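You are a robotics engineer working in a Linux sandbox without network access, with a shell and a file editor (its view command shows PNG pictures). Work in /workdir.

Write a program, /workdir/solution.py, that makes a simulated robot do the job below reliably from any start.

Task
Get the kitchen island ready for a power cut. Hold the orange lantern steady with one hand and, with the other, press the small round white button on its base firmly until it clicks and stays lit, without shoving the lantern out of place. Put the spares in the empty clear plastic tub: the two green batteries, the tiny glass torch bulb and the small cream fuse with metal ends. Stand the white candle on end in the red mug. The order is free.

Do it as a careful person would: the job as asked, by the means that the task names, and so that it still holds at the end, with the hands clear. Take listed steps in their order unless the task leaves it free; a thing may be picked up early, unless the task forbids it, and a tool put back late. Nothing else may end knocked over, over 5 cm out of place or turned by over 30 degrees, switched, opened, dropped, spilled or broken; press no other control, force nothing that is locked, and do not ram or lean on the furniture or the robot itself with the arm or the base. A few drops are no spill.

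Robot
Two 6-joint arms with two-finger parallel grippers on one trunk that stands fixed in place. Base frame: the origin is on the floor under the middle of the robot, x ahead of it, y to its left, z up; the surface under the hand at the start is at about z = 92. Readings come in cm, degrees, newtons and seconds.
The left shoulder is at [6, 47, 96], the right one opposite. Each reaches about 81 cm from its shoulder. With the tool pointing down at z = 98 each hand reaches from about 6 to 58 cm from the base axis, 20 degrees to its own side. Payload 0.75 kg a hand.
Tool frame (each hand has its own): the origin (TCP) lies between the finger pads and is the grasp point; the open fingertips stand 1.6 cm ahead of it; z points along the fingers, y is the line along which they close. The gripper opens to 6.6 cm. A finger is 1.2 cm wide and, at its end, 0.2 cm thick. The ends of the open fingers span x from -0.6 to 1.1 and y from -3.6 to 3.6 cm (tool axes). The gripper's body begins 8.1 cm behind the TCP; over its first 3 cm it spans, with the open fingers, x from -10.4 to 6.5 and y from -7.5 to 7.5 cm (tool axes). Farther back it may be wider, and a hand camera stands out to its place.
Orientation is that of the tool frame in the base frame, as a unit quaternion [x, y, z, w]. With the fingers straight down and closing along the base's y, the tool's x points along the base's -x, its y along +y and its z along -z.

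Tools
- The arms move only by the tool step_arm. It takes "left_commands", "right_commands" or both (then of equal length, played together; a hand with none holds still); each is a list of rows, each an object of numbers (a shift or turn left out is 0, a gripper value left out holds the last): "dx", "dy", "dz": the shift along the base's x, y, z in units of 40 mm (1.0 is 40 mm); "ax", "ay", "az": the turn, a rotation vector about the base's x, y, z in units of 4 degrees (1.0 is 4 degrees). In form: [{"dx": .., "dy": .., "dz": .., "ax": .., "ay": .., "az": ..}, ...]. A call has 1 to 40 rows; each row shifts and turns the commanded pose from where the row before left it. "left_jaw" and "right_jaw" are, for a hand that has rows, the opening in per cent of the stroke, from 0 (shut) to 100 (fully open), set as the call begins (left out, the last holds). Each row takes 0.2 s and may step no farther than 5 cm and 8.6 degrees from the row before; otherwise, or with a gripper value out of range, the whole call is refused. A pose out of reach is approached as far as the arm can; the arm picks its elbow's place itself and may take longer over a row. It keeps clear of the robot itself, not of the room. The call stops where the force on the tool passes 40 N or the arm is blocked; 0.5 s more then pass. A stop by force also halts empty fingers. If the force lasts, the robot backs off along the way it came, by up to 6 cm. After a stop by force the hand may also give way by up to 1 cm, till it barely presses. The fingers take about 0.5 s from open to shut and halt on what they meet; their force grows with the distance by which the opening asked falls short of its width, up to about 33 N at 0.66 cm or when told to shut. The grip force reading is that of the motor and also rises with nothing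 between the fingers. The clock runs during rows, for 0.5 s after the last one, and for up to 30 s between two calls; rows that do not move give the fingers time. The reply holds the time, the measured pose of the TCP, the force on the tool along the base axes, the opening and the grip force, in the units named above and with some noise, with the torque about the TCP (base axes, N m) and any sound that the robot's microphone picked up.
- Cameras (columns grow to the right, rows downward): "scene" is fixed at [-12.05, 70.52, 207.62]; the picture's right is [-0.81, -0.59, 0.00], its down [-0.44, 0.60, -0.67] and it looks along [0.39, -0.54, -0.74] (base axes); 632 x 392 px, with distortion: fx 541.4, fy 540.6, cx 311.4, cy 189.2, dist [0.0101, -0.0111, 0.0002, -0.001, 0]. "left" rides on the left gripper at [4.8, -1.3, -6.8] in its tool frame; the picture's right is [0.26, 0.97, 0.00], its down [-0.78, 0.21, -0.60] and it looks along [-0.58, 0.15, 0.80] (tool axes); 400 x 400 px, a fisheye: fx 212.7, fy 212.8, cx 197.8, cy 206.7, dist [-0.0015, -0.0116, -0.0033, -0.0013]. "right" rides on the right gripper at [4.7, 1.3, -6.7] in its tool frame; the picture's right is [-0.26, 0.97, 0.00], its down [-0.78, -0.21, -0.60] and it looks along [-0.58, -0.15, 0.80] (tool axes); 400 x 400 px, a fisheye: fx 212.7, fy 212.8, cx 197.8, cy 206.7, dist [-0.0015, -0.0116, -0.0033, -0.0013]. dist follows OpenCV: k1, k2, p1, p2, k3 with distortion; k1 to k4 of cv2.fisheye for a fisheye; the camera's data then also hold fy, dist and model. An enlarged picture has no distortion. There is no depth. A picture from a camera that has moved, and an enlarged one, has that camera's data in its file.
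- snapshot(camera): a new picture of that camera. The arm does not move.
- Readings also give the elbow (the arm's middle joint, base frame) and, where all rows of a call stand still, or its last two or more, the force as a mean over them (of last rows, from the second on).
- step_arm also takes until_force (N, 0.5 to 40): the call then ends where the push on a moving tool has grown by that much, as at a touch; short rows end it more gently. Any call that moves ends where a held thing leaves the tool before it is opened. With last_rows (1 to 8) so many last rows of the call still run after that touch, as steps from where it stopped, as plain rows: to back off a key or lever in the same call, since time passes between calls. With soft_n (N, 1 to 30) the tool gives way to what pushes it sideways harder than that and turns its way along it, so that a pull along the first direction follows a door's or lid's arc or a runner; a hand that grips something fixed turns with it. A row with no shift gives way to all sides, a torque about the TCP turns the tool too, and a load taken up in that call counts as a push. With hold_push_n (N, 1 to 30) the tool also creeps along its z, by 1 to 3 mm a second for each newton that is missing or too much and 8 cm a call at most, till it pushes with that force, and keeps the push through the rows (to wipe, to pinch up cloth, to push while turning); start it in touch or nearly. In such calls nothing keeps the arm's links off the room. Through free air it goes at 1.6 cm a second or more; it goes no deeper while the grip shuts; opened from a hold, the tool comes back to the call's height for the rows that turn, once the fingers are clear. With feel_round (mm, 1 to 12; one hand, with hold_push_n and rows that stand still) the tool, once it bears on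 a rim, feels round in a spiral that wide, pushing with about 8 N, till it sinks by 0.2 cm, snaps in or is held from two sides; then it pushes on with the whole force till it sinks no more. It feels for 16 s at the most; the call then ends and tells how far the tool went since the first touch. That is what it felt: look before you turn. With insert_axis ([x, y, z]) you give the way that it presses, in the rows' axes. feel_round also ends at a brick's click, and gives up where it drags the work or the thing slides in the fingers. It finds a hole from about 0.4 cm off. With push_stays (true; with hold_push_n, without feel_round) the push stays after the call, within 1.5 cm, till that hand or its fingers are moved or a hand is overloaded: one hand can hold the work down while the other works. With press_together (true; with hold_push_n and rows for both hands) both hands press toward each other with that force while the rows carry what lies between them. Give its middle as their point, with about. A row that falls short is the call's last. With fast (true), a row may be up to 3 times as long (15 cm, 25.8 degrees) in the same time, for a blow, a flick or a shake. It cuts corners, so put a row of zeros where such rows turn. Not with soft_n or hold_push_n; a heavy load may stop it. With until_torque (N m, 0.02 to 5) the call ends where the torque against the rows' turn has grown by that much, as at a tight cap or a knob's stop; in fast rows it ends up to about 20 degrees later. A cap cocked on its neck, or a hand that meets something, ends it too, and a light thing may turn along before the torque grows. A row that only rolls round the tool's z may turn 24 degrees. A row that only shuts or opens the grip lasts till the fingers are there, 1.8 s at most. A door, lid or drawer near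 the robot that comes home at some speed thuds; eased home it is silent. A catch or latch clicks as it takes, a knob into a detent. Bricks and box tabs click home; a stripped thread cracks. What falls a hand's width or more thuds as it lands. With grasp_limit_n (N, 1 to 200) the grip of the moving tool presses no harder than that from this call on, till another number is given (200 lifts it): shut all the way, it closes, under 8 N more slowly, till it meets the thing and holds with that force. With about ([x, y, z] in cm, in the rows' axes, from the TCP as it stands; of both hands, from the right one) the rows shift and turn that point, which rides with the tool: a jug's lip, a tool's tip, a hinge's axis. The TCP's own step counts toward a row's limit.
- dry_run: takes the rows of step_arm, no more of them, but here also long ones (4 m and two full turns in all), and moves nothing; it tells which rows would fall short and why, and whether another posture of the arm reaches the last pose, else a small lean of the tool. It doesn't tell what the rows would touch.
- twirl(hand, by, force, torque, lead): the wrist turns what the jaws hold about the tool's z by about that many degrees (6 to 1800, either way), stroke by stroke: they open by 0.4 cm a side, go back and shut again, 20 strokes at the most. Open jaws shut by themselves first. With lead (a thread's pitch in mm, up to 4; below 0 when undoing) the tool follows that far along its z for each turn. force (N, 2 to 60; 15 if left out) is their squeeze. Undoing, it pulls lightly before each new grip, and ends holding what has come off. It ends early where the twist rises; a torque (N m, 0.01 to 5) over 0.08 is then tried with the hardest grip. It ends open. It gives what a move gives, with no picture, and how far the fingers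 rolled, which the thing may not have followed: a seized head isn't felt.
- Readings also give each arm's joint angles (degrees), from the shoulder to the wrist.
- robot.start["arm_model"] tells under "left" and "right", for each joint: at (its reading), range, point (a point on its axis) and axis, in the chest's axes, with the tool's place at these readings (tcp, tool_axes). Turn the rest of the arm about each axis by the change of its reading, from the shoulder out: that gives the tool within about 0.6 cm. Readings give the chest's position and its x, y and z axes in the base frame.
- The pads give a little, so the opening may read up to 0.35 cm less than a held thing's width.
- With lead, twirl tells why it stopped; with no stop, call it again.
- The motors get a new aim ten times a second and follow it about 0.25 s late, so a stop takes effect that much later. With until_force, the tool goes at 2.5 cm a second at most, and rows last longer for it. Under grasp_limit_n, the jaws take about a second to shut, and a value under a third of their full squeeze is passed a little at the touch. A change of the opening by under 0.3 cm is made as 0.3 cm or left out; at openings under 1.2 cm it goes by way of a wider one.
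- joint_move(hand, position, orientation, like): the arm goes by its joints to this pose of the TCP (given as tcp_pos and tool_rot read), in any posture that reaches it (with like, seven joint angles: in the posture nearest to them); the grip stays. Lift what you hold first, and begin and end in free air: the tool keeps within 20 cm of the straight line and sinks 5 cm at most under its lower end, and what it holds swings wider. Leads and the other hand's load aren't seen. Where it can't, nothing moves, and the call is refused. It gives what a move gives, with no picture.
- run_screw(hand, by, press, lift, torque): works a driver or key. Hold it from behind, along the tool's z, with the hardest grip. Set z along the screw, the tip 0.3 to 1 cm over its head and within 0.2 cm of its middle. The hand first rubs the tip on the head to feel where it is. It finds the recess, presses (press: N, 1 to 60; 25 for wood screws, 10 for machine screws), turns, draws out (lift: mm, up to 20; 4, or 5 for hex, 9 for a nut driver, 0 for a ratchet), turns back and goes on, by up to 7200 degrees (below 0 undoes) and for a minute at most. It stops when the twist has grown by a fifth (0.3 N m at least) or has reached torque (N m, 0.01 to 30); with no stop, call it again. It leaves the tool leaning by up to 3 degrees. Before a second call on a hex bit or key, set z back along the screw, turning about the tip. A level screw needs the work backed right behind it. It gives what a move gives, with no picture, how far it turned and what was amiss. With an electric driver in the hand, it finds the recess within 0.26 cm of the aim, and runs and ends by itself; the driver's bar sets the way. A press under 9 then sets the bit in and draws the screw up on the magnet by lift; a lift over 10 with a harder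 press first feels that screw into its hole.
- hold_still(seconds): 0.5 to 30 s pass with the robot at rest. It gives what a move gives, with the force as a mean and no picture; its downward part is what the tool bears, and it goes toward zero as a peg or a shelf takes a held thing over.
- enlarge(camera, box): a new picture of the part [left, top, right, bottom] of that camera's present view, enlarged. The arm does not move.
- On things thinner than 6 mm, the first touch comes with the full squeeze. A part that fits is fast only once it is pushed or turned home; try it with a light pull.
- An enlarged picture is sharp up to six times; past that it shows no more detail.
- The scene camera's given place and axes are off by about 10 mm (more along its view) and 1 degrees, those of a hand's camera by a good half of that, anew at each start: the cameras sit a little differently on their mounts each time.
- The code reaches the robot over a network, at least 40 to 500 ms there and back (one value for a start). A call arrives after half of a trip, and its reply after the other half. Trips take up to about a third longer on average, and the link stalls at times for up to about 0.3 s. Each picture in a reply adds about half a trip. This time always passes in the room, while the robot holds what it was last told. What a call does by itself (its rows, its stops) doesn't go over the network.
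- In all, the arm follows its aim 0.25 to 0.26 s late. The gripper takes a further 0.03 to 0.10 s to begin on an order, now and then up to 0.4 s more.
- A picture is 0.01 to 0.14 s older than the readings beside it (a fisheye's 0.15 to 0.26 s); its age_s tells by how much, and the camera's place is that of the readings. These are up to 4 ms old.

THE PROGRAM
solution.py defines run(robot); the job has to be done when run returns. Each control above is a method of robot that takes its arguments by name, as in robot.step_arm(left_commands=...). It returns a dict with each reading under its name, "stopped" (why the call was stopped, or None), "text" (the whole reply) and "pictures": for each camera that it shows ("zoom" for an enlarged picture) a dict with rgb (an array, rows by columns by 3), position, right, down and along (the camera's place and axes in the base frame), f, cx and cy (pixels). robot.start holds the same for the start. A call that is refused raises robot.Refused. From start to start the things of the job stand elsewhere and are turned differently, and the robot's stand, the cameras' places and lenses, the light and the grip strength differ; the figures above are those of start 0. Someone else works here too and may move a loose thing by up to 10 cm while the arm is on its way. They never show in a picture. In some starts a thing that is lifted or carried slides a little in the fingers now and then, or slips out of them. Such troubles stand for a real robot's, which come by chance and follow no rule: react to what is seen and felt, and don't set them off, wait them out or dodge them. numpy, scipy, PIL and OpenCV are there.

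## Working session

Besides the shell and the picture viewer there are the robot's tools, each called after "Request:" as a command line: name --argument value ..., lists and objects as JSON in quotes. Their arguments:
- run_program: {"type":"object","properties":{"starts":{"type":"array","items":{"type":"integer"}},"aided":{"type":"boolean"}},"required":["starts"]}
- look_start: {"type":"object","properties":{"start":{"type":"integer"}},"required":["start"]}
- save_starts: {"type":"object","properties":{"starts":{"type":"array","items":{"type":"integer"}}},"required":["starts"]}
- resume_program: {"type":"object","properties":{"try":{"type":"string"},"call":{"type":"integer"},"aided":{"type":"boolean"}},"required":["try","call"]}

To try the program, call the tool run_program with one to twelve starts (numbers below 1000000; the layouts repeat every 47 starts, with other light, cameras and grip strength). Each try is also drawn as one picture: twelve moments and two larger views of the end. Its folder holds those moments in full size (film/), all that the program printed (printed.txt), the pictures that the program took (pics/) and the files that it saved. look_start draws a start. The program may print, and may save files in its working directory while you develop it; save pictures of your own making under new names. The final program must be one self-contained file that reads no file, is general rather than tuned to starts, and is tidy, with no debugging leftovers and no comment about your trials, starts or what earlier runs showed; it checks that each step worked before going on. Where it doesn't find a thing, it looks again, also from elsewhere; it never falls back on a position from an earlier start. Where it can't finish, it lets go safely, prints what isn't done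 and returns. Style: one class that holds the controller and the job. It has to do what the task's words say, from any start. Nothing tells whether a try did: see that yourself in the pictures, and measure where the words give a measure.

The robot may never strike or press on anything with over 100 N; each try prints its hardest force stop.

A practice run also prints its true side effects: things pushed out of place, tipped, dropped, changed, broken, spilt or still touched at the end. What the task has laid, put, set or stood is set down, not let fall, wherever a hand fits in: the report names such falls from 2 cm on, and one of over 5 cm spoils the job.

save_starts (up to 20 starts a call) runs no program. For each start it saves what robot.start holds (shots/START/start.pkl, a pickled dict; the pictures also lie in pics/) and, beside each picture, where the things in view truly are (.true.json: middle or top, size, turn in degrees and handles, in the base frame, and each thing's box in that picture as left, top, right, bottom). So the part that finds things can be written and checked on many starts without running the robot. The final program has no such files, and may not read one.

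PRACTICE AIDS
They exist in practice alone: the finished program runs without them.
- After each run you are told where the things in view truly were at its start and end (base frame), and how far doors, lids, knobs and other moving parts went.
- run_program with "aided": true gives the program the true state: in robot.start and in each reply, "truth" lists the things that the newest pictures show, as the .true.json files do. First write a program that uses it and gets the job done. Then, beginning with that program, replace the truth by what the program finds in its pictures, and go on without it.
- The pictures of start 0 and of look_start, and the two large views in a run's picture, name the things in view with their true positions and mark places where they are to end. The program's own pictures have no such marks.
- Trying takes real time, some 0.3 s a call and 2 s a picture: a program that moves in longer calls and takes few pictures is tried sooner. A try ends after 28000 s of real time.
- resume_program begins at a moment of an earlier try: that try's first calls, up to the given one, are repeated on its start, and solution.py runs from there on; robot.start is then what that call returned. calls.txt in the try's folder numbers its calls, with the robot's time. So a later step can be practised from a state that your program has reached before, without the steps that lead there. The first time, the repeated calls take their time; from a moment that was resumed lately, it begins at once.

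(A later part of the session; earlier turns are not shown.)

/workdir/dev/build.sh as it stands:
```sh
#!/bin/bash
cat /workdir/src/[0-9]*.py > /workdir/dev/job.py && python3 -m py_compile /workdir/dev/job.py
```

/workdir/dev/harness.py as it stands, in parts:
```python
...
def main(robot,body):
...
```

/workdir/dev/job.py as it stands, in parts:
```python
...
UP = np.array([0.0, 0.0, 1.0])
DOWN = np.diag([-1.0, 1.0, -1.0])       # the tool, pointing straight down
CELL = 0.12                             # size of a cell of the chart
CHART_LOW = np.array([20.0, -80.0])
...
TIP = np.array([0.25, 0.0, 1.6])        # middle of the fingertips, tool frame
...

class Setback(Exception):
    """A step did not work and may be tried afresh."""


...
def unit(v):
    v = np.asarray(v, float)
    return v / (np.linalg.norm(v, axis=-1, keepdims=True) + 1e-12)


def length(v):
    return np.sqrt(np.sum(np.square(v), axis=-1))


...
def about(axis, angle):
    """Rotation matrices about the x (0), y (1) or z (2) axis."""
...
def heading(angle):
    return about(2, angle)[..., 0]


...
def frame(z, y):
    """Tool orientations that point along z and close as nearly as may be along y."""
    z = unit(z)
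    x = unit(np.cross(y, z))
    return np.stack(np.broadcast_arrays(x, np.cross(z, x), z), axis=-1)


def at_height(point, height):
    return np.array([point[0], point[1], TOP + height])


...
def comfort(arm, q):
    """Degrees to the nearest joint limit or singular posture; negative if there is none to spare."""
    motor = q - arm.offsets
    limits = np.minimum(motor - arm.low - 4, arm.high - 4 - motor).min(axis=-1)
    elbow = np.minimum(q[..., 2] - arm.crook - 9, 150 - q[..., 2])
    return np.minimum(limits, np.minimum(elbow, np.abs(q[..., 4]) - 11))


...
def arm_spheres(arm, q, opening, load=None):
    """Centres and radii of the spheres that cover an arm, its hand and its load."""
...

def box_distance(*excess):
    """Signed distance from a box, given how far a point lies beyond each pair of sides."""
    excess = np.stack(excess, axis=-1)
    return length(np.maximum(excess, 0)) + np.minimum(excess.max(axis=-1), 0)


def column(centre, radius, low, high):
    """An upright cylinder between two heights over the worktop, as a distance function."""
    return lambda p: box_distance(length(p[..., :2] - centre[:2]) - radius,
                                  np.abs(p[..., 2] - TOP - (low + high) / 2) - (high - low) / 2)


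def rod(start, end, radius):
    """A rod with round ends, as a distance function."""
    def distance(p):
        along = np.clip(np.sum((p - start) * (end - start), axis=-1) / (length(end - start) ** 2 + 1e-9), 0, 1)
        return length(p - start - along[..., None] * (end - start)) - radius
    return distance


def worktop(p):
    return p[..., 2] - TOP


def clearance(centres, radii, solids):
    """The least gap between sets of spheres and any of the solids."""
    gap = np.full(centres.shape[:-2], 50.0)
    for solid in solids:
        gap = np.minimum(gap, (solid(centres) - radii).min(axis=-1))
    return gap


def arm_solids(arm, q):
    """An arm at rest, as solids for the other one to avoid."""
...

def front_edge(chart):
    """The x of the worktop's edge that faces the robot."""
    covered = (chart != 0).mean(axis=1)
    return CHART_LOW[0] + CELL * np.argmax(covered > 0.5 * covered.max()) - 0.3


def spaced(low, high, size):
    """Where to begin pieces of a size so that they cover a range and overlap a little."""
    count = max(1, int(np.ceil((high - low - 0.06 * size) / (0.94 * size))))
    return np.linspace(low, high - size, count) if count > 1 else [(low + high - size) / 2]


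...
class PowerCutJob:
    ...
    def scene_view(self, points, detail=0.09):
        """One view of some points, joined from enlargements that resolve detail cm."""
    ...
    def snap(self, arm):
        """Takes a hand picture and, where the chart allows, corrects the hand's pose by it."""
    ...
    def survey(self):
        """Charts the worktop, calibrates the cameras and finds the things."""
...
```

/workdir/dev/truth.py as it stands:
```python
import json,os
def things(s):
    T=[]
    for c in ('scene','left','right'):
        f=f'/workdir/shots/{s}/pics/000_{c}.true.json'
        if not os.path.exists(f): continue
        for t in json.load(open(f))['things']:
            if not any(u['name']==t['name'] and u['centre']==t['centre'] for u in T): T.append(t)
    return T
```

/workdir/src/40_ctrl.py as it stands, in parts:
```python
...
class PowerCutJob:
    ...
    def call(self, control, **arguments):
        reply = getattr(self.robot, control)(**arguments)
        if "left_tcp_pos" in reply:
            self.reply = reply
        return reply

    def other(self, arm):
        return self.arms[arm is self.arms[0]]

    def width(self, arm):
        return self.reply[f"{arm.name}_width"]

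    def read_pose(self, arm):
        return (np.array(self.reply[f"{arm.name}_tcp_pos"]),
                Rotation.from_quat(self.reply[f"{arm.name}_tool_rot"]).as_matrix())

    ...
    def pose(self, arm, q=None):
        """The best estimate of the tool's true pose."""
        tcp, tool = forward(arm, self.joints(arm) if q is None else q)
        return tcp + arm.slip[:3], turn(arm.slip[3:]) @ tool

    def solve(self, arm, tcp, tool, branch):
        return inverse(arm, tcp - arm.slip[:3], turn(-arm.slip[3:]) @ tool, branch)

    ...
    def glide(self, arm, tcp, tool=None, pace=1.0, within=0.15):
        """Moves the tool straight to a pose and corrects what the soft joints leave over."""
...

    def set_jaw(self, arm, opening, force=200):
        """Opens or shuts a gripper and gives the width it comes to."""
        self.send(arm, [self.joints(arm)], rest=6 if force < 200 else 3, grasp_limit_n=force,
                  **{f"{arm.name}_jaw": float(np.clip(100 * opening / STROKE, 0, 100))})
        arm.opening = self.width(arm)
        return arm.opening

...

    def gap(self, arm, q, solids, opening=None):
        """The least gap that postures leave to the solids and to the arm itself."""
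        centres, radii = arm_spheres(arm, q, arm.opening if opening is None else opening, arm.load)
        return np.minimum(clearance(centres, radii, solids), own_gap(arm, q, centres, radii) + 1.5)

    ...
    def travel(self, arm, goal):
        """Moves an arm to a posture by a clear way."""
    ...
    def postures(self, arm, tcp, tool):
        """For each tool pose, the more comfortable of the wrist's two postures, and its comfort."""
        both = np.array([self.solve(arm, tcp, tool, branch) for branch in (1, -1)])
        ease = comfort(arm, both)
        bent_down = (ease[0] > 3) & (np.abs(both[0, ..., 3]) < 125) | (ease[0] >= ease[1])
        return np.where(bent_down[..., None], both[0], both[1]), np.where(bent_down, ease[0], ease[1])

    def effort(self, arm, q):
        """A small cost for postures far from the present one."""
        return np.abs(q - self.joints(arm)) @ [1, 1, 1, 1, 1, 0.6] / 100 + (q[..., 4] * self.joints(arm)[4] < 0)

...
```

View /tmp/a.png

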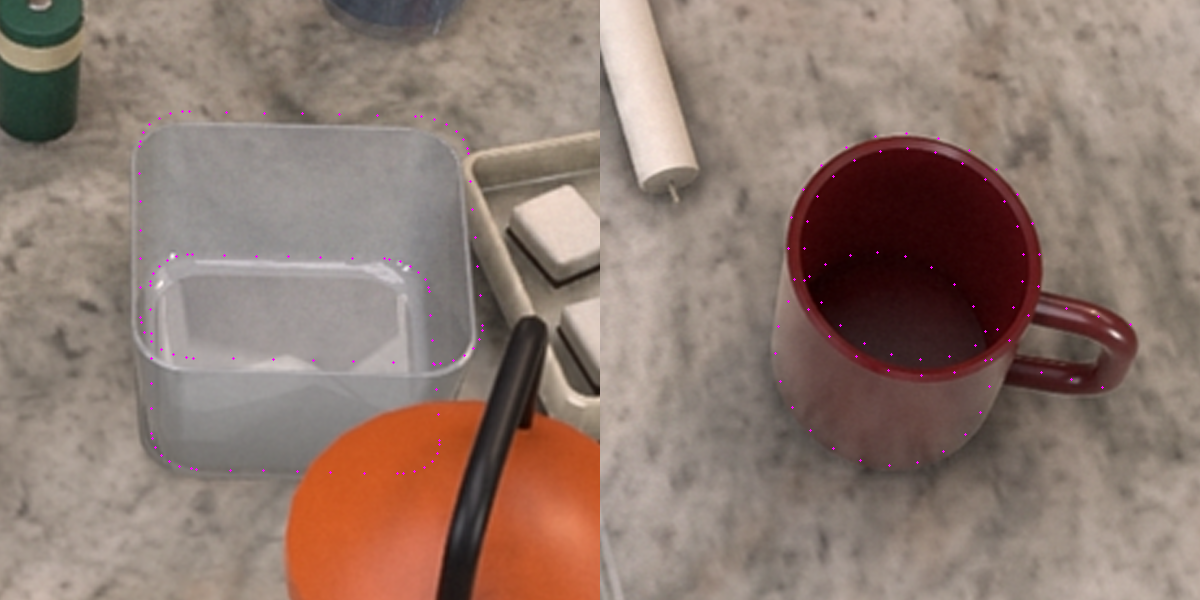

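```bash
cd /workdir && cat > /tmp/t.py <<'EOF'
import sys; sys.path.insert(0,'/workdir/dev')
from job import *
import truth, collections
names=collections.Counter(); sz=collections.defaultdict(set)
for s in range(34):
    T=truth.things(s)
    for t in T: names[t['name']]+=1; sz[t['name']].add(tuple(t.get('size',())))
    l=[t for t in T if t['name']=='wind-up lantern']; c=[t for t in T if t['name']=='lantern crank']
    if l and c and s<8: print(s,np.round((np.array(c[0]['centre'])-l[0]['centre'])@about(2,l[0]['yaw']),1))
for n in names: print(n,names[n],list(sz[n])[:4])
for t in truth.things(2): print({k:v for k,v in t.items() if k!='box'})
EOF
python3 /tmp/t.py
```

```text
0 [ 8.9 -0.1 -9.9]
3 [ 8.9 -0.1 -9.9]
4 [ 8.9 -0.  -9.9]
5 [ 8.9  0.1 -9.9]
7 [ 8.9  0.  -9.9]
wind-up lantern 34 [(12.0, 12.0, 26.8)]
lantern switch 28 [()]
torch battery 68 [(3.4, 3.4, 6.1)]
food tub 34 [(12.0, 12.0, 7.0)]
torch bulb 33 [(1.2, 2.8, 1.2)]
cartridge fuse 34 [(1.4, 5.0, 1.4)]
household candle 34 [(2.1, 16.0, 2.1)]
red mug 34 [(11.7, 7.8, 9.0)]
lantern crank 21 [()]
island gadget cupboard right drawer 8 [()]
coconut piece 4 [(3.4, 2.8, 1.5)]
juice glass 23 [(7.4, 7.2, 9.5)]
fried plantain piece 6 [(3.6, 3.6, 2.8)]
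sugar cane stick 28 [(3.0, 3.0, 16.0)]
{'name': 'wind-up lantern', 'centre': [48.9, -12.1, 105.4], 'size': [12.0, 12.0, 26.8], 'yaw': 57.0, 'tilt': 0, 'foot_top_z': [92.0, 118.8], 'handles': [[48.9, -12.1, 118.2]]}
{'name': 'torch battery', 'centre': [37.4, 9.3, 95.0], 'size': [3.4, 3.4, 6.1], 'yaw': 55.0, 'tilt': 0, 'foot_top_z': [92.0, 98.1]}
{'name': 'food tub', 'centre': [51.9, 11.5, 95.5], 'size': [12.0, 12.0, 7.0], 'yaw': -15.0, 'tilt': 0, 'foot_top_z': [92.0, 99.0]}
{'name': 'torch battery', 'centre': [46.3, 26.6, 95.0], 'size': [3.4, 3.4, 6.1], 'yaw': 151.0, 'tilt': 0, 'foot_top_z': [92.0, 98.1]}
{'name': 'torch bulb', 'centre': [32.5, 3.8, 92.6], 'size': [1.2, 2.8, 1.2], 'yaw': 120.0, 'tilt': 0, 'foot_top_z': [92.0, 93.2]}
{'name': 'cartridge fuse', 'centre': [35.8, 25.5, 92.7], 'size': [1.4, 5.0, 1.4], 'yaw': 93.0, 'tilt': 0, 'foot_top_z': [92.0, 93.4]}
{'name': 'household candle', 'centre': [36.0, -22.0, 93.0], 'size': [2.1, 16.0, 2.1], 'yaw': 180.0, 'tilt': 0, 'foot_top_z': [92.0, 94.1]}
{'name': 'red mug', 'centre': [43.0, -38.3, 96.5], 'size': [11.7, 7.8, 9.0], 'yaw': -28.0, 'tilt': 0, 'foot_top_z': [92.0, 101.0], 'handles': [[47.6, -40.7, 97.1]]}
{'name': 'sugar cane stick', 'centre': [59.2, 48.0, 93.4], 'size': [3.0, 3.0, 16.0], 'yaw': -176.0, 'tilt': 91, 'foot_top_z': [91.6, 95.2]}
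{'name': 'sugar cane stick', 'centre': [62.8, 48.0, 93.4], 'size': [3.0, 3.0, 16.0], 'yaw': -4.0, 'tilt': 91, 'foot_top_z': [91.6, 95.2]}
{'name': 'juice glass', 'centre': [62.0, 30.0, 96.8], 'size': [7.4, 7.2, 9.5], 'yaw': 90.0, 'tilt': 0, 'foot_top_z': [92.0, 101.5]}
```

```bash
cd /workdir && cat > src/30_things.py <<'EOF'


# ------------------------------------------------------------------ things

# Each kind of thing as cylinders (from, to, radius) in its own frame, whose origin is on the worktop.
SHAPES = {
    "lantern": [((0, 0, 0), (0, 0, 11.2), 6.0), ((0, 0, 19.4), (0, 0, 20.6), 5.4), ((0, 0, 11), (0, 0, 21.3), 4.4),
                ((0, 0, 21), (0, 0, 22.1), 2.2), ((-4.6, 0, BAR), (4.6, 0, BAR), 0.55),
                ((-4.1, 0, 21), (-4.1, 0, BAR), 0.55), ((4.1, 0, 21), (4.1, 0, BAR), 0.55),
                ((7, 0, 2.4), (7, 0, 9), 1.3), ((7.4, 0, 3.3), (10.8, 0, 3.3), 1.2)],
    "mug": [((0, 0, 0), (0, 0, 9), 3.9), ((5.6, 0, 1.5), (5.6, 0, 8.2), 2.2)],
    "glass": [((0, 0, 0), (0, 0, 9.5), 3.8)],
    "battery": [((0, 0, 0), (0, 0, 6), 1.7)],
    "lying battery": [((-3, 0, 1.7), (3, 0, 1.7), 1.7)],
    "fuse": [((-2.5, 0, 0.7), (2.5, 0, 0.7), 0.7)],
    "bulb": [((-1.4, 0, 0.6), (1.4, 0, 0.6), 0.6)],
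    "candle": [((-8, 0, 1.05), (8, 0, 1.05), 1.05)],
}


def make_thing(kind, centre, yaw=0.0):
    return SimpleNamespace(kind=kind, centre=at_height(centre, 0), yaw=float(yaw))


def on(thing, points):
    """Points of a thing's own frame, in the base frame."""
    return thing.centre + np.asarray(points, float) @ about(2, thing.yaw).T


def tub_walls(tub):
    def distance(p):
        x, y, z = np.moveaxis((p - tub.centre) @ about(2, tub.yaw), -1, 0)
        side = box_distance(np.abs(x) - TUB_STRAIGHT, np.abs(y) - TUB_STRAIGHT) - TUB_CORNER + 0.05 * (TUB_HEIGHT - z)
        return box_distance(np.abs(side) - 0.15, z - TUB_HEIGHT)
    return distance


def thing_solids(thing):
    if thing.kind == "tub":
        return [tub_walls(thing)]
    return [cylinder(*on(thing, [start, end]), radius) for start, end, radius in SHAPES[thing.kind]]


def thing_spheres(thing):
    """Spheres (x, y, z, radius) in the base frame that fill a thing."""
    spheres = []
    for start, end, radius in SHAPES[thing.kind]:
        start, end = on(thing, [start, end])
        inset = unit(end - start) * min(0.6 * radius, length(end - start) / 2)
        spheres += [(*centre, radius) for centre in np.linspace(start + inset, end - inset, int(length(end - start) / radius / 1.5) + 1)]
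    return np.array(spheres)
EOF
python3 - <<'EOF'
import re
p='/workdir/src/00_head.py'; s=open(p).read()
s=s.replace('''

class Setback''','''
BAR = 26.2                              # height of the lantern's handle
BUTTON = np.array([0.0, -6.6, 4.5])     # middle of the button's face, lantern frame
TUB_STRAIGHT, TUB_CORNER, TUB_HEIGHT = 3.7, 2.2, 7.0


class Setback''')
open(p,'w').write(s)
p='/workdir/src/10_geom.py'; s=open(p).read()
a=s.index('def column('); b=s.index('def rod(')
s=s[:a]+'''def cylinder(start, end, radius):
    """A cylinder with flat ends, as a distance function."""
    axis, middle, half = unit(end - start), (start + end) / 2, length(end - start) / 2

    def distance(p):
        along = (p - middle) @ axis
        return box_distance(length(p - middle - along[..., None] * axis) - radius, np.abs(along) - half)
    return distance


'''+s[b:]
s=s.replace('''def clearance(centres''','''def eased(solid, point):
    """A solid that gives way round a point where the fingertips are meant to come close."""
    return lambda p: solid(p) + 1.5 * np.exp(-(length(p - point) / 3) ** 4)


def clearance(centres''')
s=s.replace('''    gap = np.full(centres.shape[:-2], 50.0)
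    for solid in solids:
        gap = np.minimum(gap, (solid(centres) - radii).min(axis=-1))
''','''    gap = np.full(centres.shape[:-2], 8.0)
    for solid in solids:
        if centres.size and solid(centres[..., ::7, :]).min() < 22:
            gap = np.minimum(gap, (solid(centres) - radii).min(axis=-1))
''')
s=s.replace('''    excess = np.stack(excess, axis=-1)
    return length(np.maximum(excess, 0)) + np.minimum(excess.max(axis=-1), 0)''','''    return np.hypot(np.maximum(a, 0), np.maximum(b, 0)) + np.minimum(np.maximum(a, b), 0)''').replace('def box_distance(*excess)','def box_distance(a, b)').replace("Signed distance from a box, given","Signed distance from a rectangle, given")
s=s.replace("    return np.sqrt(np.sum(np.square(v), axis=-1))","    return np.sqrt(np.einsum(\"...i,...i\", v, v))")
open(p,'w').write(s)
p='/workdir/src/20_views.py'; s=open(p).read()
a=s.index('def front_edge('); b=s.index('def spaced(')
s=s[:a]+'''def front_edge(chart):
    """The x of the worktop's edge that faces the robot."""
    covered = (chart != 0).mean(axis=1)
    fullest = np.argmax(np.convolve(covered, np.ones(41), "same"))
    return CHART_LOW[0] + CELL * np.flatnonzero(np.r_[True, covered[:fullest] < 0.55 * covered[fullest]])[-1]


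'''+s[b:]
open(p,'w').write(s)
p='/workdir/src/40_ctrl.py'; s=open(p).read()
s=s.replace('''    def gap(self, arm, q, solids, opening=None):
        """The least gap that postures leave to the solids and to the arm itself."""
        centres, radii = arm_spheres(arm, q, arm.opening if opening is None else opening, arm.load)
''','''    def gap(self, arm, q, solids, opening=None, load=None):
        """The least gap that postures leave to the solids and to the arm itself."""
        centres, radii = arm_spheres(arm, q, arm.opening if opening is None else opening, arm.load if load is None else load)
''')
s=s.replace('''    def effort(self''','''    def assess(self, arm, tcp, tool, back, solids, opening, load=None, most=300):
        """Rates tool poses with the straight way to them from a little back. Gives both postures and the costs."""
        q, ease = self.postures(arm, tcp, tool)
        way = np.array([q] + [self.solve(arm, tcp + share * back, tool, np.sign(q[:, 4])) for share in (0.2, 0.55, 1)])
        ease = np.where(np.abs(np.diff(way, axis=0)).max((0, 2)) < 25, comfort(arm, way).min(0), -1)
        gap, tried = np.zeros(len(q)), np.flatnonzero(ease > 0)[:most]
        gap[tried] = self.gap(arm, way[:, tried], solids, opening, load).min(0)
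        return q, way[-1], np.where(gap > 0.3, 4 * np.exp(-np.abs(gap) / 0.7) + 1.5 * np.exp(-np.abs(ease) / 5), np.inf)

    def effort(self''')
s=s.replace('''    def set_jaw(''','''    def nudge(self, arm, shift, **options):
        """Shifts an arm's aim, whether or not the tool can follow."""
        rows = [dict(zip(("dx", "dy", "dz"), (shift / 8).tolist()))] * 2 + [{"dx": 0.0}] * 2
        return self.call("step_arm", **{f"{arm.name}_commands": rows}, **options)

    def set_jaw(''')
s=s.replace('''    def read_pose(''','''    def force(self, arm):
        return np.array(self.reply[f"{arm.name}_ft_force"])

    def read_pose(''')
open(p,'w').write(s)
EOF
dev/build.sh
cat > dev/aid.py <<'EOF'
from job import *
KINDS={'wind-up lantern':'lantern','torch battery':'battery','food tub':'tub','torch bulb':'bulb','cartridge fuse':'fuse','household candle':'candle','red mug':'mug','juice glass':'glass'}
def from_truth(T):
    out=[]
    for t in T:
        k=KINDS.get(t['name'])
        if not k: continue
        c=np.array(t['centre'],float); yaw=t['yaw']
        if k=='mug': c=c-heading(yaw)*1.95
        if k in('bulb','fuse','candle'): yaw+=90
        th=make_thing(k,c,yaw); th.z=c[2]; th.tilt=t.get('tilt'); out.append(th)
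    return out
EOF
cat > solution.py <<'EOF'
import sys; sys.path.insert(0,'/workdir/dev')
from job import *
import harness, pickle, aid
class J(PowerCutJob):
    def find_lantern(s,scene):
        s.things=aid.from_truth(s.robot.start['truth']); s.lantern=[t for t in s.things if t.kind=='lantern'][0]
    def tell(s,what=''):
        r=s.call('snapshot',camera='scene'); T=r['truth']
        print('  truth',what,[(t['centre'],t.get('yaw'),t.get('tilt')) for t in T if 'lantern' in t['name'] and 'crank' not in t['name']], [ {k:v for k,v in t.items() if k not in('name','centre')} for t in T if 'switch' in t['name']])
    def exp(s):
        L=s.lantern; rnd=s.random; best=None
        normal=heading(L.yaw-90); button=on(L,BUTTON)
        for holder in s.arms:
            presser=s.other(holder); n=1500
            tools=about(2,L.yaw)@about(0,rnd.uniform(-90,90,n))@about(1,rnd.uniform(-70,70,n))@DOWN@about(2,180*rnd.integers(0,2,n))
            tcp=on(L,[0,0,BAR])-0.3*tools[...,2]
            q,pre,cost=s.assess(holder,tcp,tools,-5*tools[...,2],s.solids(holder),4.0); i=cost.argmin()
            if not np.isfinite(cost[i]): continue
            z=unit(-normal+rnd.normal(0,0.5,(n,3))); z=z[z@-normal>0.57]; pt=frame(z,rnd.normal(size=z.shape)); ptcp=button-pt@TIP
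            solids=s.solids(presser,[L])+[eased(x,button) for x in thing_solids(L)]+arm_solids(holder,q[i])
            q2,pre2,c2=s.assess(presser,ptcp,pt,3*normal,solids,0); c2=c2+2*(1+z@normal); j=c2.argmin()
            print(holder.name,cost[i],c2[j],q[i],q2[j],z[j]@normal)
            if np.isfinite(c2[j]) and (best is None or cost[i]+c2[j]<best[0]): best=(cost[i]+c2[j],holder,tcp[i],tools[i],pre[i],ptcp[j],pt[j],pre2[j])
        _,holder,tcp,tool,pre,ptcp,pt,pre2=best; presser=s.other(holder)
        print('tool',tool)
        s.set_jaw(holder,4.0); s.travel(holder,pre); v=s.snap(holder); print('reg',v.points is not None)
        s.glide(holder,tcp,tool); s.snap(holder); print('width',s.set_jaw(holder,0)); s.tell('gripped')
        p0=s.pose(holder)[0]
        for k in range(8):
            s.nudge(holder,0.4*UP); print('lift',0.4*(k+1),s.pose(holder)[0]-p0,s.force(holder),s.width(holder))
        s.tell('lifted')
        for k in range(8):
            s.nudge(holder,-0.4*UP); print('lower',3.2-0.4*(k+1),s.pose(holder)[0]-p0,s.force(holder))
        s.tell('down')
        s.set_jaw(presser,0); s.travel(presser,pre2); v=s.snap(presser); print('reg',v.points is not None)
        s.glide(presser,ptcp+0.5*normal,pt); v=s.snap(presser); print('reg',v.points is not None)
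        for k in range(8):
            s.nudge(holder,-0.4*UP); print('push',0.4*(k+1),s.pose(holder)[0]-p0,s.force(holder))
            if s.force(holder)[2]>22: break
        s.tell('pushed')
        for k in range(20):
            r=s.nudge(presser,-0.25*normal); print('press',0.25*(k+1),(s.pose(presser)[0]-ptcp)@about(2,L.yaw),s.force(presser)@about(2,L.yaw),s.pose(holder)[0]-p0,s.force(holder))
            if 'click' in r['text'] or r['stopped'] or (s.pose(presser)[0]-ptcp)@normal<-2.0: print(list(r),r['text'][:900]); break
        s.tell('pressed')
        s.nudge(presser,3*normal);s.nudge(presser,3*normal); s.snap(presser); s.tell('released')
        s.nudge(holder,2*UP); s.set_jaw(holder,4.0); s.glide(holder,tcp-6*tool[:,2],tool); s.tell('end')
        s.scene_view(on(L,[[0,0,0],[0,0,26]]))
def body(robot):
    j=J(robot); j.survey()
    print('scene',j.scene_error,'edge',j.edge,[(a.lens_error,a.offsets,a.slip) for a in j.arms])
    for v in j.views: v.cues={}
    pickle.dump(dict(views=j.views,chart=j.chart.astype(np.float16),edge=j.edge,arms=j.arms,scene_error=j.scene_error),open('survey.pkl','wb'))
    j.exp()
def run(robot): harness.main(robot,body)
EOF
```

```text
(no output)
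```

Request:
run_program --starts '[25,1,10]' --aided true

```text
start 25: the program ran to its end; ended at 114 s after 79 calls; force stops 1, the hardest at 40 N; side effects: none; picture: runs/009_start25/film.png
truly, at the start (base frame, cm): wind-up lantern middle [46.8, -8.3, 105.4], turned -148.0 degrees; lantern switch middle [43.4, -2.9, 96.5], slid to -0.0 (shut 0.0, open 0.4); torch battery middle [38.5, 13.6, 95.0], turned -134.0 degrees; food tub middle [52.3, 14.1, 95.5], turned -97.0 degrees; torch battery middle [45.1, 34.2, 95.0], turned 65.0 degrees; torch bulb middle [50.6, 3.0, 92.6], turned -1.0 degrees; cartridge fuse middle [32.8, 26.3, 92.7], turned 177.0 degrees; household candle middle [33.4, -16.8, 93.0], turned -169.0 degrees; red mug middle [43.8, -41.4, 96.5], turned -23.0 degrees; sugar cane stick middle [59.2, 48.0, 93.4], turned -176.0 degrees; sugar cane stick middle [62.8, 48.0, 93.4], turned -4.0 degrees; lantern crank middle [39.3, -13.1, 95.5], turned to 0.0 degrees (shut 0.0, open 360.0); juice glass middle [62.0, 30.0, 96.8], turned 90.0 degrees; juice glass middle [62.0, -28.0, 96.8], turned 90.0 degrees; sugar cane stick middle [66.8, 48.0, 93.4], turned -4.0 degrees; fried plantain piece middle [67.6, -48.4, 93.9], turned 90.0 degrees
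truly, at the end (base frame, cm): wind-up lantern middle [48.5, -9.1, 105.4], turned -150.0 degrees; lantern switch middle [45.3, -3.6, 96.5], slid to -0.0 (shut 0.0, open 0.4); torch battery middle [38.5, 13.6, 95.0], turned -134.0 degrees; food tub middle [52.3, 14.1, 95.5], turned -97.0 degrees; torch battery middle [45.1, 34.2, 95.0], turned 65.0 degrees; torch bulb middle [50.6, 3.0, 92.6], turned -1.0 degrees; cartridge fuse middle [32.8, 26.3, 92.7], turned 177.0 degrees; household candle middle [33.4, -16.8, 93.0], turned -169.0 degrees; red mug middle [43.8, -41.4, 96.5], turned -23.0 degrees; lantern crank middle [40.8, -13.6, 95.5], turned to -0.0 degrees (shut 0.0, open 360.0); juice glass middle [63.0, -5.0, 96.8], turned 90.0 degrees; coconut piece middle [63.7, 9.3, 93.1], turned 96.0 degrees; coconut piece middle [63.7, 14.7, 93.1], turned 105.0 degrees; island bowl cupboard right drawer middle [46.8, 20.4, 76.8], slid to 0.0 (shut 0.0, open 30.0); prep dish middle [66.0, 12.0, 93.2], turned 90.0 degrees; island gadget cupboard left drawer middle [46.8, -20.3, 76.8], slid to 0.0 (shut 0.0, open 30.0)
truly, parts that move: lantern switch slides from 0 (shut) to 4 (open) mm: -0 at the start, -0 to -0 on the way, -0 at the end; lantern crank turns from 0 (shut) to 360 (open) degrees: 0 at the start, 0 to 0 on the way, -0 at the end; island gadget cupboard right drawer slides from 0 (shut) to 300 (open) mm: 0 at the start, 0 to 0 on the way, 0 at the end; island bowl cupboard left drawer slides from 0 (shut) to 300 (open) mm: 0 at the start, 0 to 0 on the way, 0 at the end; cane mill crank turns from 0 (shut) to 360 (open) degrees: -0 at the start, -0 to -0 on the way, -0 at the end; island gadget cupboard left drawer slides from 0 (shut) to 300 (open) mm: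 0 at the start, 0 to 0 on the way, 0 at the end; island bowl cupboard right drawer slides from 0 (shut) to 300 (open) mm: 0 at the start, 0 to 0 on the way, 0 at the end

start 1: the program ran to its end; ended at 102 s after 71 calls; force stops 1, the hardest at 40 N; side effects: none; picture: runs/009_start1/film.png
truly, at the start (base frame, cm): wind-up lantern middle [55.0, -3.0, 105.4], turned -120.0 degrees; lantern switch middle [49.5, 0.2, 96.5], slid to -0.0 (shut 0.0, open 0.4); torch battery middle [46.6, 47.3, 95.0], turned -43.0 degrees; food tub middle [54.3, 19.5, 95.5], turned 102.0 degrees; torch battery middle [54.9, 49.6, 95.0], turned 149.0 degrees; cartridge fuse middle [42.0, 35.3, 92.7], turned 51.0 degrees; household candle middle [42.4, -0.4, 93.0], turned -170.0 degrees; red mug middle [54.1, -24.4, 96.5], turned -20.0 degrees; juice glass middle [67.0, 45.0, 96.8], turned 90.0 degrees; island gadget cupboard right drawer middle [51.8, -46.6, 76.8], slid to 0.0 (shut 0.0, open 30.0)
truly, at the end (base frame, cm): wind-up lantern middle [55.4, -2.6, 105.4], turned -121.0 degrees; lantern switch middle [50.0, 0.6, 96.5], slid to -0.0 (shut 0.0, open 0.4); torch battery middle [46.6, 47.3, 95.0], turned -43.0 degrees; food tub middle [54.3, 19.5, 95.5], turned 102.0 degrees; torch battery middle [54.9, 49.6, 95.0], turned 149.0 degrees; torch bulb middle [53.2, 9.3, 92.6], turned -155.0 degrees; cartridge fuse middle [42.0, 35.3, 92.7], turned 51.0 degrees; household candle middle [42.4, -0.4, 93.0], turned -170.0 degrees; red mug middle [54.1, -24.4, 96.5], turned -20.0 degrees; lantern crank middle [50.8, -10.3, 95.5], turned to -0.0 degrees (shut 0.0, open 360.0); juice glass middle [68.0, 10.0, 96.8], turned 90.0 degrees;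 juice glass middle [67.0, -13.0, 96.8], turned 90.0 degrees; coconut piece middle [68.7, 24.3, 93.1], turned 96.0 degrees; prep dish middle [71.0, 27.0, 93.2], turned 90.0 degrees; coconut piece middle [68.7, 29.7, 93.1], turned 105.0 degrees; coconut piece middle [73.3, 24.3, 93.1], turned 78.0 degrees
truly, parts that move: lantern switch slides from 0 (shut) to 4 (open) mm: -0 at the start, -0 to 2.2 on the way, -0 at the end; island gadget cupboard right drawer slides from 0 (shut) to 300 (open) mm: 0 at the start, 0 to 0 on the way, 0 at the end; island bowl cupboard right drawer slides from 0 (shut) to 300 (open) mm: 0 at the start, 0 to 0 on the way, 0 at the end; lantern crank turns from 0 (shut) to 360 (open) degrees: 0 at the start, 0 to 0 on the way, -0 at the end

start 10: the program ran to its end; ended at 45 s after 21 calls; force stops 0; side effects: none; picture: runs/009_start10/film.png
truly, at the start (base frame, cm): wind-up lantern middle [50.5, -12.4, 105.4], turned -44.0 degrees; lantern switch middle [46.1, -17.0, 96.5], slid to -0.0 (shut 0.0, open 0.4); torch battery middle [37.8, 12.8, 95.0], turned -16.0 degrees; food tub middle [54.1, 6.0, 95.5], turned -24.0 degrees; torch battery middle [58.7, 25.6, 95.0], turned 49.0 degrees; torch bulb middle [40.1, 0.0, 92.6], turned -32.0 degrees; cartridge fuse middle [36.1, 6.2, 92.7], turned 3.0 degrees; household candle middle [39.0, -17.7, 93.0], turned -4.0 degrees; red mug middle [50.7, -40.6, 96.5], turned -53.0 degrees; sugar cane stick middle [64.2, 43.0, 93.4], turned -176.0 degrees; sugar cane stick middle [67.8, 43.0, 93.4], turned -4.0 degrees; lantern crank middle [56.9, -18.6, 95.5], turned to 0.0 degrees (shut 0.0, open 360.0); juice glass middle [67.0, -33.0, 96.8], turned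 90.0 degrees
truly, at the end (base frame, cm): wind-up lantern middle [50.5, -12.4, 105.4], turned -44.0 degrees; lantern switch middle [46.1, -17.0, 96.5], slid to -0.0 (shut 0.0, open 0.4); torch battery middle [37.8, 12.8, 95.0], turned -16.0 degrees; food tub middle [54.1, 6.0, 95.5], turned -24.0 degrees; torch battery middle [58.7, 25.6, 95.0], turned 49.0 degrees; torch bulb middle [40.1, 0.0, 92.6], turned -32.0 degrees; cartridge fuse middle [36.1, 6.2, 92.7], turned 3.0 degrees; household candle middle [39.0, -17.7, 93.0], turned -4.0 degrees; red mug middle [50.7, -40.6, 96.5], turned -53.0 degrees
truly, parts that move: lantern switch slides from 0 (shut) to 4 (open) mm: -0 at the start, -0 to -0 on the way, -0 at the end; lantern crank turns from 0 (shut) to 360 (open) degrees: 0 at the start, 0 to 0 on the way, 0 at the end; island bowl cupboard right drawer slides from 0 (shut) to 300 (open) mm: 0 at the start, 0 to 0 on the way, 0 at the end; island gadget cupboard left drawer slides from 0 (shut) to 300 (open) mm: 0 at the start, 0 to 0 on the way, 0 at the end
   try: body(rec)
         ~~~~^^^^^
  File "solution.py", line 53, in body
    j.exp()
    ~~~~~^^
  File "solution.py", line 24, in exp
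    _,holder,tcp,tool,pre,ptcp,pt,pre2=best; presser=s.other(holder)
    ^^^^^^^^^^^^^^^^^^^^^^^^^^^^^^^^^^
TypeError: cannot unpack non-iterable NoneType object
```

```bash
cd /workdir && cat runs/009_start25/log.txt | cut -c1-900; echo; cat runs/009_start1/log.txt | cut -c1-600; cat runs/009_start10/log.txt | head -20
```

```text
scene [ 0.55 -0.37  0.61  0.64  0.28 -0.63] edge 29.6 [(array([-0.46, -0.55,  0.02]), array([-0.14,  0.09, -0.14, -0.37, -0.59, -0.58]), array([ 0.06, -0.02,  0.  ,  0.2 , -0.25,  0.18])), (array([ 1.04,  0.16, -0.84]), array([ 1.15,  0.03,  0.02, -3.17,  0.05, -1.26]), array([0.05, 0.04, 0.03, 0.  , 0.09, 0.06]))]
left 0.5327308834798927 0.9245571236027303 [-52.09  31.99  43.38  -8.53  37.27  98.82] [ 69.46  48.29  52.51 -64.54  88.82  95.1 ] -0.7523046884726118
right 0.5056739715313159 0.8057155470089994 [ 53.27  14.99  60.95 -31.98  62.67  16.8 ] [-63.24  26.73  88.79  75.    31.1  -40.09] -0.7561102865340004
tool [[-0.43 -0.5   0.75]
 [-0.55  0.8   0.22]
 [-0.72 -0.32 -0.62]]
reg True
width 0.96
  truth gripped [([46.8, -8.3, 105.4], -148.0, 0), ([43.4, -2.9, 96.5], None, None)] [{'handles': [[43.2, -2.6, 96.5]], 'moves': 'slides', 'axis': [0.53, -0.85, 0.0], 'now': -0.0, 'shut_open': [0.0, 0.4]}]
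lift 0.4 [-0.1  -0.04  0.01] [ -5.9  -7.9 -17. ] 0.96
lift 0.8 [-0.29 -0.03  1.15] [-7.8 -7.6 -8.8] 0.96
lift 1.2000000000000002 [-0.38 -0.15  1.18] [-15.1 -18.  -18.3] 0.96
lift 1.6 [-0.3  -0.1   1.19] [-16.1 -19.8 -21.5] 0.96
lift 2.0 [-0.25 -0.17  1.62] [-13.7 -16.3 -25.3] 0.96
lift 2.4000000000000004 [-0.24 -0.16  1.98] [-16.6 -19.8 -29.2] 0.96
   STOPPED 37 stopped in row 4 (right hand): the force on the tool passed its limit at 40 N (the readings are from after the stop); the commanded pose is now the measured one
lift 2.8000000000000003 [-0.19  0.16  1.47] [ 1.1 -0.4 -6.1] 0.96
lift 3.2 [-0.21  0.09  1.27] [-16.1 -21.6 -28.5] 0.96
  truth lifted [([47.5, -8.0, 105.5], -148.0, 1), ([43.9, -2.6, 96.7], None, None)] [{'handles': [[43.7, -2.3, 96.7]], 'moves': 'slides', 'axis': [0.53, -0.85, -0.01], 'now': -0.0, 'shut_open': [0.0, 0.4]}]
lower 2.8000000000000003 [-0.15  0.24  1.25] [ 8.1 11.7  7.5]
lower 2.4000000000000004 [-0.1   0.33  1.24] [11.  16.9 14.3]
lower 2.0 [-0.19  0.25  1.24] [10.6 16.2 14.3]
lower 1.6 [-0.28  0.14  1.21] [ 8.4 14.3 15.8]
lower 1.2000000000000002 [-0.38  0.11  1.16] [ 7.6 13.1 16.6]
lower 0.7999999999999998 [-0.47  0.08  1.14] [ 5.8 13.7 17.5]
lower 0.3999999999999999 [-0.55  0.05  1.14] [ 5.8 12.9 18.2]
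lower 0.0 [-0.64  0.04  1.1 ] [ 6.1 12.  19.2]
  truth down [([47.3, -7.9, 105.4], -148.0, 0), ([43.9, -2.6, 96.5], None, None)] [{'handles': [[43.7, -2.3, 96.5]], 'moves': 'slides', 'axis': [0.54, -0.84, 0.0], 'now': -0.0, 'shut_open': [0.0, 0.4]}]
reg True
reg True
push 0.4 [-0.64  0.02  1.09] [ 6.4 13.9 20.9]
push 0.8 [-0.65 -0.02  1.05] [ 7.2 15.4 23.3]
  truth pushed [([47.3, -7.9, 105.4], -147.0, 0), ([43.9, -2.6, 96.5], None, None)] [{'handles': [[43.7, -2.3, 96.5]], 'moves': 'slides', 'axis': [0.54, -0.84, 0.0], 'now': -0.0, 'shut_open': [0.0, 0.4]}]
press 0.25 [ 0.07 -0.19 -0.09] [ -2.95 -16.79   0.6 ] [-0.65 -0.02  1.05] [ 6.8 14.3 21. ]
press 0.5 [ 0.11  0.01 -0.08] [ -2.8  -17.12  -0.3 ] [-0.65 -0.03  1.05] [ 7.4 12.3 19.9]
press 0.75 [ 0.34  0.37 -0.18] [ -1.93 -19.31   0.7 ] [-0.65 -0.03  1.05] [ 5.6 11.4 19. ]
press 1.0 [ 0.38  0.64 -0.26] [ -1.74 -18.25  -0.1 ] [-0.64 -0.04  1.06] [ 5.8 11.3 18.3]
press 1.25 [ 0.42  0.84 -0.27] [ -1.33 -21.57  -1.5 ] [-0.63 -0.06  1.05] [ 5.  10.4 17.2]
press 1.5 [ 0.26  0.96 -0.3 ] [ -1.79 -24.94  -0.3 ] [-0.53 -0.13  1.05] [ 5.1  8.4 16.8]
press 1.75 [ 0.24  1.22 -0.4 ] [ -0.83 -27.19  -0.2 ] [-0.38 -0.32  1.01] [ 6.1  6.6 15.4]
press 2.0 [ 0.26  1.48 -0.43] [ -2.02 -27.39   1.4 ] [-0.25 -0.53  1.  ] [ 3.5  3.8 12.9]
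press 2.25 [ 0.29  1.69 -0.39] [ -1.5  -29.96   0.4 ] [-0.1  -0.7   0.98] [ 3.5  1.5 12.4]
press 2.5 [ 0.3   1.94 -0.51] [ -0.2  -30.89   0.2 ] [ 0.02 -0.88  1.  ] [ 3.1 -0.5 10.8]
press 2.75 [ 0.32  2.16 -0.48] [ -1.39 -31.09   0.4 ] [ 0.17 -1.08  0.99] [ 4.  -1.1 10.3]
['stopped', 'text', 'time', 'left_tcp_pos', 'left_tool_rot', 'left_ft_force', 'left_mean force', 'left_ft_torque', 'left_width', 'left_finger_force', 'left_joint angles', 'left_elbow', 'right_tcp_pos', 'right_tool_rot', 'right_ft_force', 'right_mean force', 'right_ft_torque', 'right_width', 'right_finger_force', 'right_joint angles', 'right_elbow', "left joints allow a turn about the tool's z of", 'chest position', 'chest axes', 'stops so far', 'truth', 'pictures'] time: 103.2
left_tcp_pos: [42.69, -4.08, 96.94]
left_tool_rot: [0.556, 0.666, 0.115, 0.484]
left_ft_force: [-15.3, 27.1, 0.4]
left_mean force: [-16.31, 27.66, -0.02]
left_ft_torque: [-0.1, 0.0, -0.3]
left_width: 0.0
left_finger_force: 16.9
left_joint angles: [63.9, 31.3, 0.0, 81.3, -68.7, 34.3, 32.7]
left_elbow: [15.11, 28.5, 118.6]
right_tcp_pos: [46.9, -9.91, 118.91]
right_tool_rot: [-0.283, 0.854, -0.004, 0.437]
right_ft_force: [4.0, -1.1, 10.3]
right_mean force: [3.17, -1.58, 10.24]
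right_ft_torque: [0.12, -0.24, 0.02]
right_width: 0.96
right_finger_force: 22.2
right_joint angles: [51.2, 12.6, 0.0, 63.4, -29.6, 61.0, 18.7]
right_elbow: [13.7, -37.38, 124.0]
left joints allow a turn about the tool's z of: [200.0, -140.0]
chest position: [-0.03, 0.02, 96.0]
chest axes: [[1.0, 0.0, 0.0003], [0.0, 1.0, -0.0002], [-0.0003, 0.0002, 1.0]]
stops so far: 1, the hardest at 40 N
  truth pressed [([48.1, -9.0, 105.4], -149.0, 0), ([44.9, -3.6, 96.5], None, None)] [{'handles': [[44.7, -3.3, 96.5]], 'moves': 'slides', 'axis': [0.51, -0.86, 0.0], 'now': -0.0, 'shut_open': [0.0, 0.4]}]
  truth released [([48.1, -9.1, 105.4], -149.0, 0), ([44.9, -3.6, 96.5], None, None)] [{'handles': [[44.7, -3.3, 96.5]], 'moves': 'slides', 'axis': [0.51, -0.86, 0.0], 'now': -0.0, 'shut_open': [0.0, 0.4]}]
  truth end [([48.5, -9.1, 105.4], -150.0, 0), ([45.3, -3.6, 96.5], None, None)] [{'handles': [[45.1, -3.3, 96.5]], 'moves': 'slides', 'axis': [0.5, -0.86, 0.0], 'now': -0.0, 'shut_open': [0.0, 0.4]}]
real time 247 cpu 9

scene [-0.5  -0.2   0.36  0.4   0.2   0.43] edge 34.4 [(array([0.55, 0.07, 0.93]), array([-1.1 ,  0.28, -0.45,  3.21,  0.43,  0.86]), array([ 0.1 , -0.03,  0.05,  0.09,  0.05,  0.05])), (array([-0.04, -0.33,  0.14]), array([ 2.56,  0.25, -0.36, -6.6 , -1.27, -0.41]), array([ 0.03,  0.1 , -0.06, -0.21, -0.02, -0.02]))]
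left 0.600614640086842 0.6279834631818213 [-46.16  34.9   39.5    3.19  36.25 -98.38] [ 64.14  44.75  59.92 -70.    65.01  65.96] -0.826615766869605
right 0.5227739305738915 0.5119407218520948 [ 33.46  28.88  48.49  41.11  46.28 -32.67] [-56.24  28.36  87.98  80.36  28.36 136.27] -0.881993207080822
tool [[-0.34 -0.85  0.4 ]
 [-0.26  0.49  0.83]
 [-0.91  0.18 -0.38]]
reg False
width 0.97
  truth gripped [([55.0, -3.0, 105.4], -120.0, 0), ([49.5, 0.2, 96.5], None, None)] [{'handles': [[49.2, 0.4, 96.5]], 'moves': 'slides', 'axis': [0.86, -0.5, 0.0], 'now': -0.0, 'shut_open': [0.0, 0.4]}]
lift 0.4 [ 0.02  0.02 -0.  ] [-13.7  -8.   -3.6] 0.97
lift 0.8 [0.03 0.01 0.  ] [-23.2 -12.1 -11.6] 0.97
lift 1.2000000000000002 [0.08 0.06 0.04] [-25.5 -13.9 -14.6] 0.97
lift 1.6 [0.17 0.06 0.03] [-26.4 -14.2 -17.1] 0.97
lift 2.0 [0.29 0.13 0.08] [-26.9 -15.9 -19. ] 0.97
lift 2.4000000000000004 [0.43 0.16 0.1 ] [-28.7 -16.2 -20.8] 0.97
   STOPPED 37 stopped in row 3 (right hand): the force on the tool passed its limit at 40 N (the readings are from after the stop); the commanded pose is now the measured one
lift 2.8000000000000003 [0.43 0.29 0.03] [11.6  5.6  9.6] 0.97
lift 3.2 [0.41 0.24 0.07] [-24.7 -12.6 -15.5] 0.97
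  truth lifted [([55.4, -2.7, 105.4], -121.0, 0), ([50.0, 0.6, 96.5], None, None)] [{'handles': [[49.7, 0.8, 96.5]], 'moves': 'slides', 'axis': [0.85, -0.52, 0.0], 'now': -0.0, 'shut_open': [0.0, 0.4]}]
lower 2.8000000000000003 [0.43 0.3  0.04] [10.3  6.2  8.1]
lower 2.4000000000000004 [0.44 0.3  0.02] [20.6 12.6 14.4]
lower 2.0 [0.43 0.29 0.02] [21.8 14.2 14.9]
lower 1.6 [0.37 0.27 0.05] [22.3 13.5 16.9]
lower 1.2000000000000002 [0.28 0.22 0.02] [21.1 12.7 17.3]
lower 0.7999999999999998 [0.15 0.17 0.05] [20.3 12.3 19.3]
lower 0.3999999999999999 [0.08 0.14 0.05] [20.3 11.7 19.5]
lower 0.0 [0.05 0.08 0.05] [20.2 12.6 20.6]
  truth down [([55.2, -2.8, 105.5], -121.0, 1), ([49.9, 0.5, 96.5], None, None)] [{'handles': [[49.6, 0.7, 96.5]], 'moves': 'slides', 'axis': [0.86, -0.52, 0.01], 'now': -0.0, 'shut_open': [0.0, 0.4]}]
reg True
reg True
push 0.4 [-0.1   0.01  0.07] [19.2 11.5 21.8]
push 0.8 [-0.25 -0.06  0.1 ] [17.6 11.5 23.2]
  truth pushed [([55.0, -2.9, 105.6], -121.0, 2), ([49.8, 0.5, 96.6], None, None)] [{'handles': [[49.5, 0.7, 96.6]], 'moves': 'slides', 'axis': [0.86, -0.51, 0.01], 'now': -0.0, 'shut_open': [0.0, 0.4]}]
press 0.25 [ 0.02 -0.2  -0.05] [ -6.04 -15.15   2.  ] [-0.26 -0.08  0.1 ] [16.5  9.8 22.4]
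press 0.5 [ 0.04  0.01 -0.11] [ -3.31 -12.07   3.4 ] [-0.26 -0.08  0.1 ] [14.2  8.7 21. ]
press 0.75 [ 0.18  0.2  -0.14] [ -5.09 -17.38   0.9 ] [-0.25 -0.08  0.1 ] [12.7  8.2 20.9]
   SOUND 60 heard click
press 1.0 [ 0.33  0.38 -0.28] [ -4.64 -18.15   0.7 ] [-0.24 -0.11  0.11] [13.9  8.1 20.4]
['stopped', 'text', 'time', 'left_tcp_pos', 'left_tool_rot', 'left_ft_force', 'left_mean force', 'left_ft_torque', 'left_width', 'left_finger_force', 'left_joint angles', 'left_elbow', 'right_tcp_pos', 'right_tool_rot', 'right_ft_force', 'right_mean force', 'right_ft_torque', 'right_width', 'right_finger_force', 'right_joint angles', 'right_elbow', "left joints allow a turn about the tool's z of", 'chest position', 'chest axes', 'heard', 'stops so far', 'truth', 'pictures'] time: 90.8
left_tcp_pos: [48.3, 1.45, 96.63]
left_tool_rot: [0.699, -0.5, 0.499, -0.111]
left_ft_force: [-13.4, 13.1, 0.7]
left_mean force: [-13.21, 12.82, 1.6]
left_ft_torque: [0.19, -0.16, 0.26]
left_width: 0.0
left_finger_force: 21.4
left_joint angles: [55.9, 29.0, 0.0, 87.1, -77.6, 29.2, -135.2]
left_elbow: [17.11, 30.6, 119.42]
right_tcp_pos: [55.32, -4.94, 119.54]
right_tool_rot: [-0.334, 0.74, 0.391, 0.434]
right_ft_force: [13.9, 8.1, 20.4]
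right_mean force: [12.65, 8.05, 20.36]
right_ft_torque: [-0.24, -0.1, 0.02]
right_width: 0.97
right_finger_force: 29.5
right_joint angles: [30.6, 27.4, 0.0, 51.1, 50.0, 46.3, -34.7]
right_elbow: [22.38, -37.29, 119.91]
left joints allow a turn about the tool's z of: [40.0, -310.0]
chest position: [-0.02, 0.0, 96.01]
chest axes: [[1.0, 0.0, 0.0002], [0.0, 1.0, -0.0001], [-0.0002, 0.0001, 1.0]]
heard: click
stops so far: 1, the hardest at 40 N
  truth pressed [([55.0, -2.9, 105.6], -121.0, 2), ([50.0, 0.4, 96.6], None, None)] [{'handles': [[49.7, 0.6, 96.6]], 'moves': 'slides', 'axis': [0.86, -0.52, 0.01], 'now': 0.22, 'shut_open': [0.0, 0.4]}]
  truth released [([55.0, -2.9, 105.6], -121.0, 2), ([49.8, 0.5, 96.6], None, None)] [{'handles': [[49.5, 0.7, 96.6]], 'moves': 'slides', 'axis': [0.86, -0.52, 0.01], 'now': -0.0, 'shut_open': [0.0, 0.4]}]
  truth end [([55.4, -2.6, 105.4], -121.0, 0), ([50.0, 0.6, 96.5], None, None)] [{'handles': [[49.6, 0.8, 96.5]], 'moves': 'slides', 'axis': [0.86, -0.51, 0.0], 'now': -0.0, 'shut_open': [0.0, 0.4]}]
real time 220 cpu 7
scene [-2.19 -0.66 -0.03  0.24  1.12  0.15] edge 33.2 [(array([-0.63, -0.09,  0.52]), array([ 0.52, -0.1 ,  0.43, -3.1 , -0.59,  2.75]), array([-0.03,  0.02, -0.  , -0.11, -0.1 , -0.11])), (array([ 0.35, -0.11, -0.13]), array([-0.55,  0.02,  0.4 , -1.2 ,  2.09, -0.08]), array([-0.06, -0.17,  0.02, -0.03, -0.02, -0.04]))]
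right 0.5394237136821975 inf [26.05  8.88 79.3  55.7  44.12 34.29] [-71.37  72.89  11.23  67.92 120.52 179.06] -0.9259396123345761
Traceback (most recent call last):
  File "/workdir/dev/harness.py", line 34, in main
    try: body(rec)
         ~~~~^^^^^
  File "solution.py", line 53, in body
    j.exp()
    ~~~~~^^
  File "solution.py", line 24, in exp
    _,holder,tcp,tool,pre,ptcp,pt,pre2=best; presser=s.other(holder)
    ^^^^^^^^^^^^^^^^^^^^^^^^^^^^^^^^^^
TypeError: cannot unpack non-iterable NoneType object
real time 85 cpu 6
```

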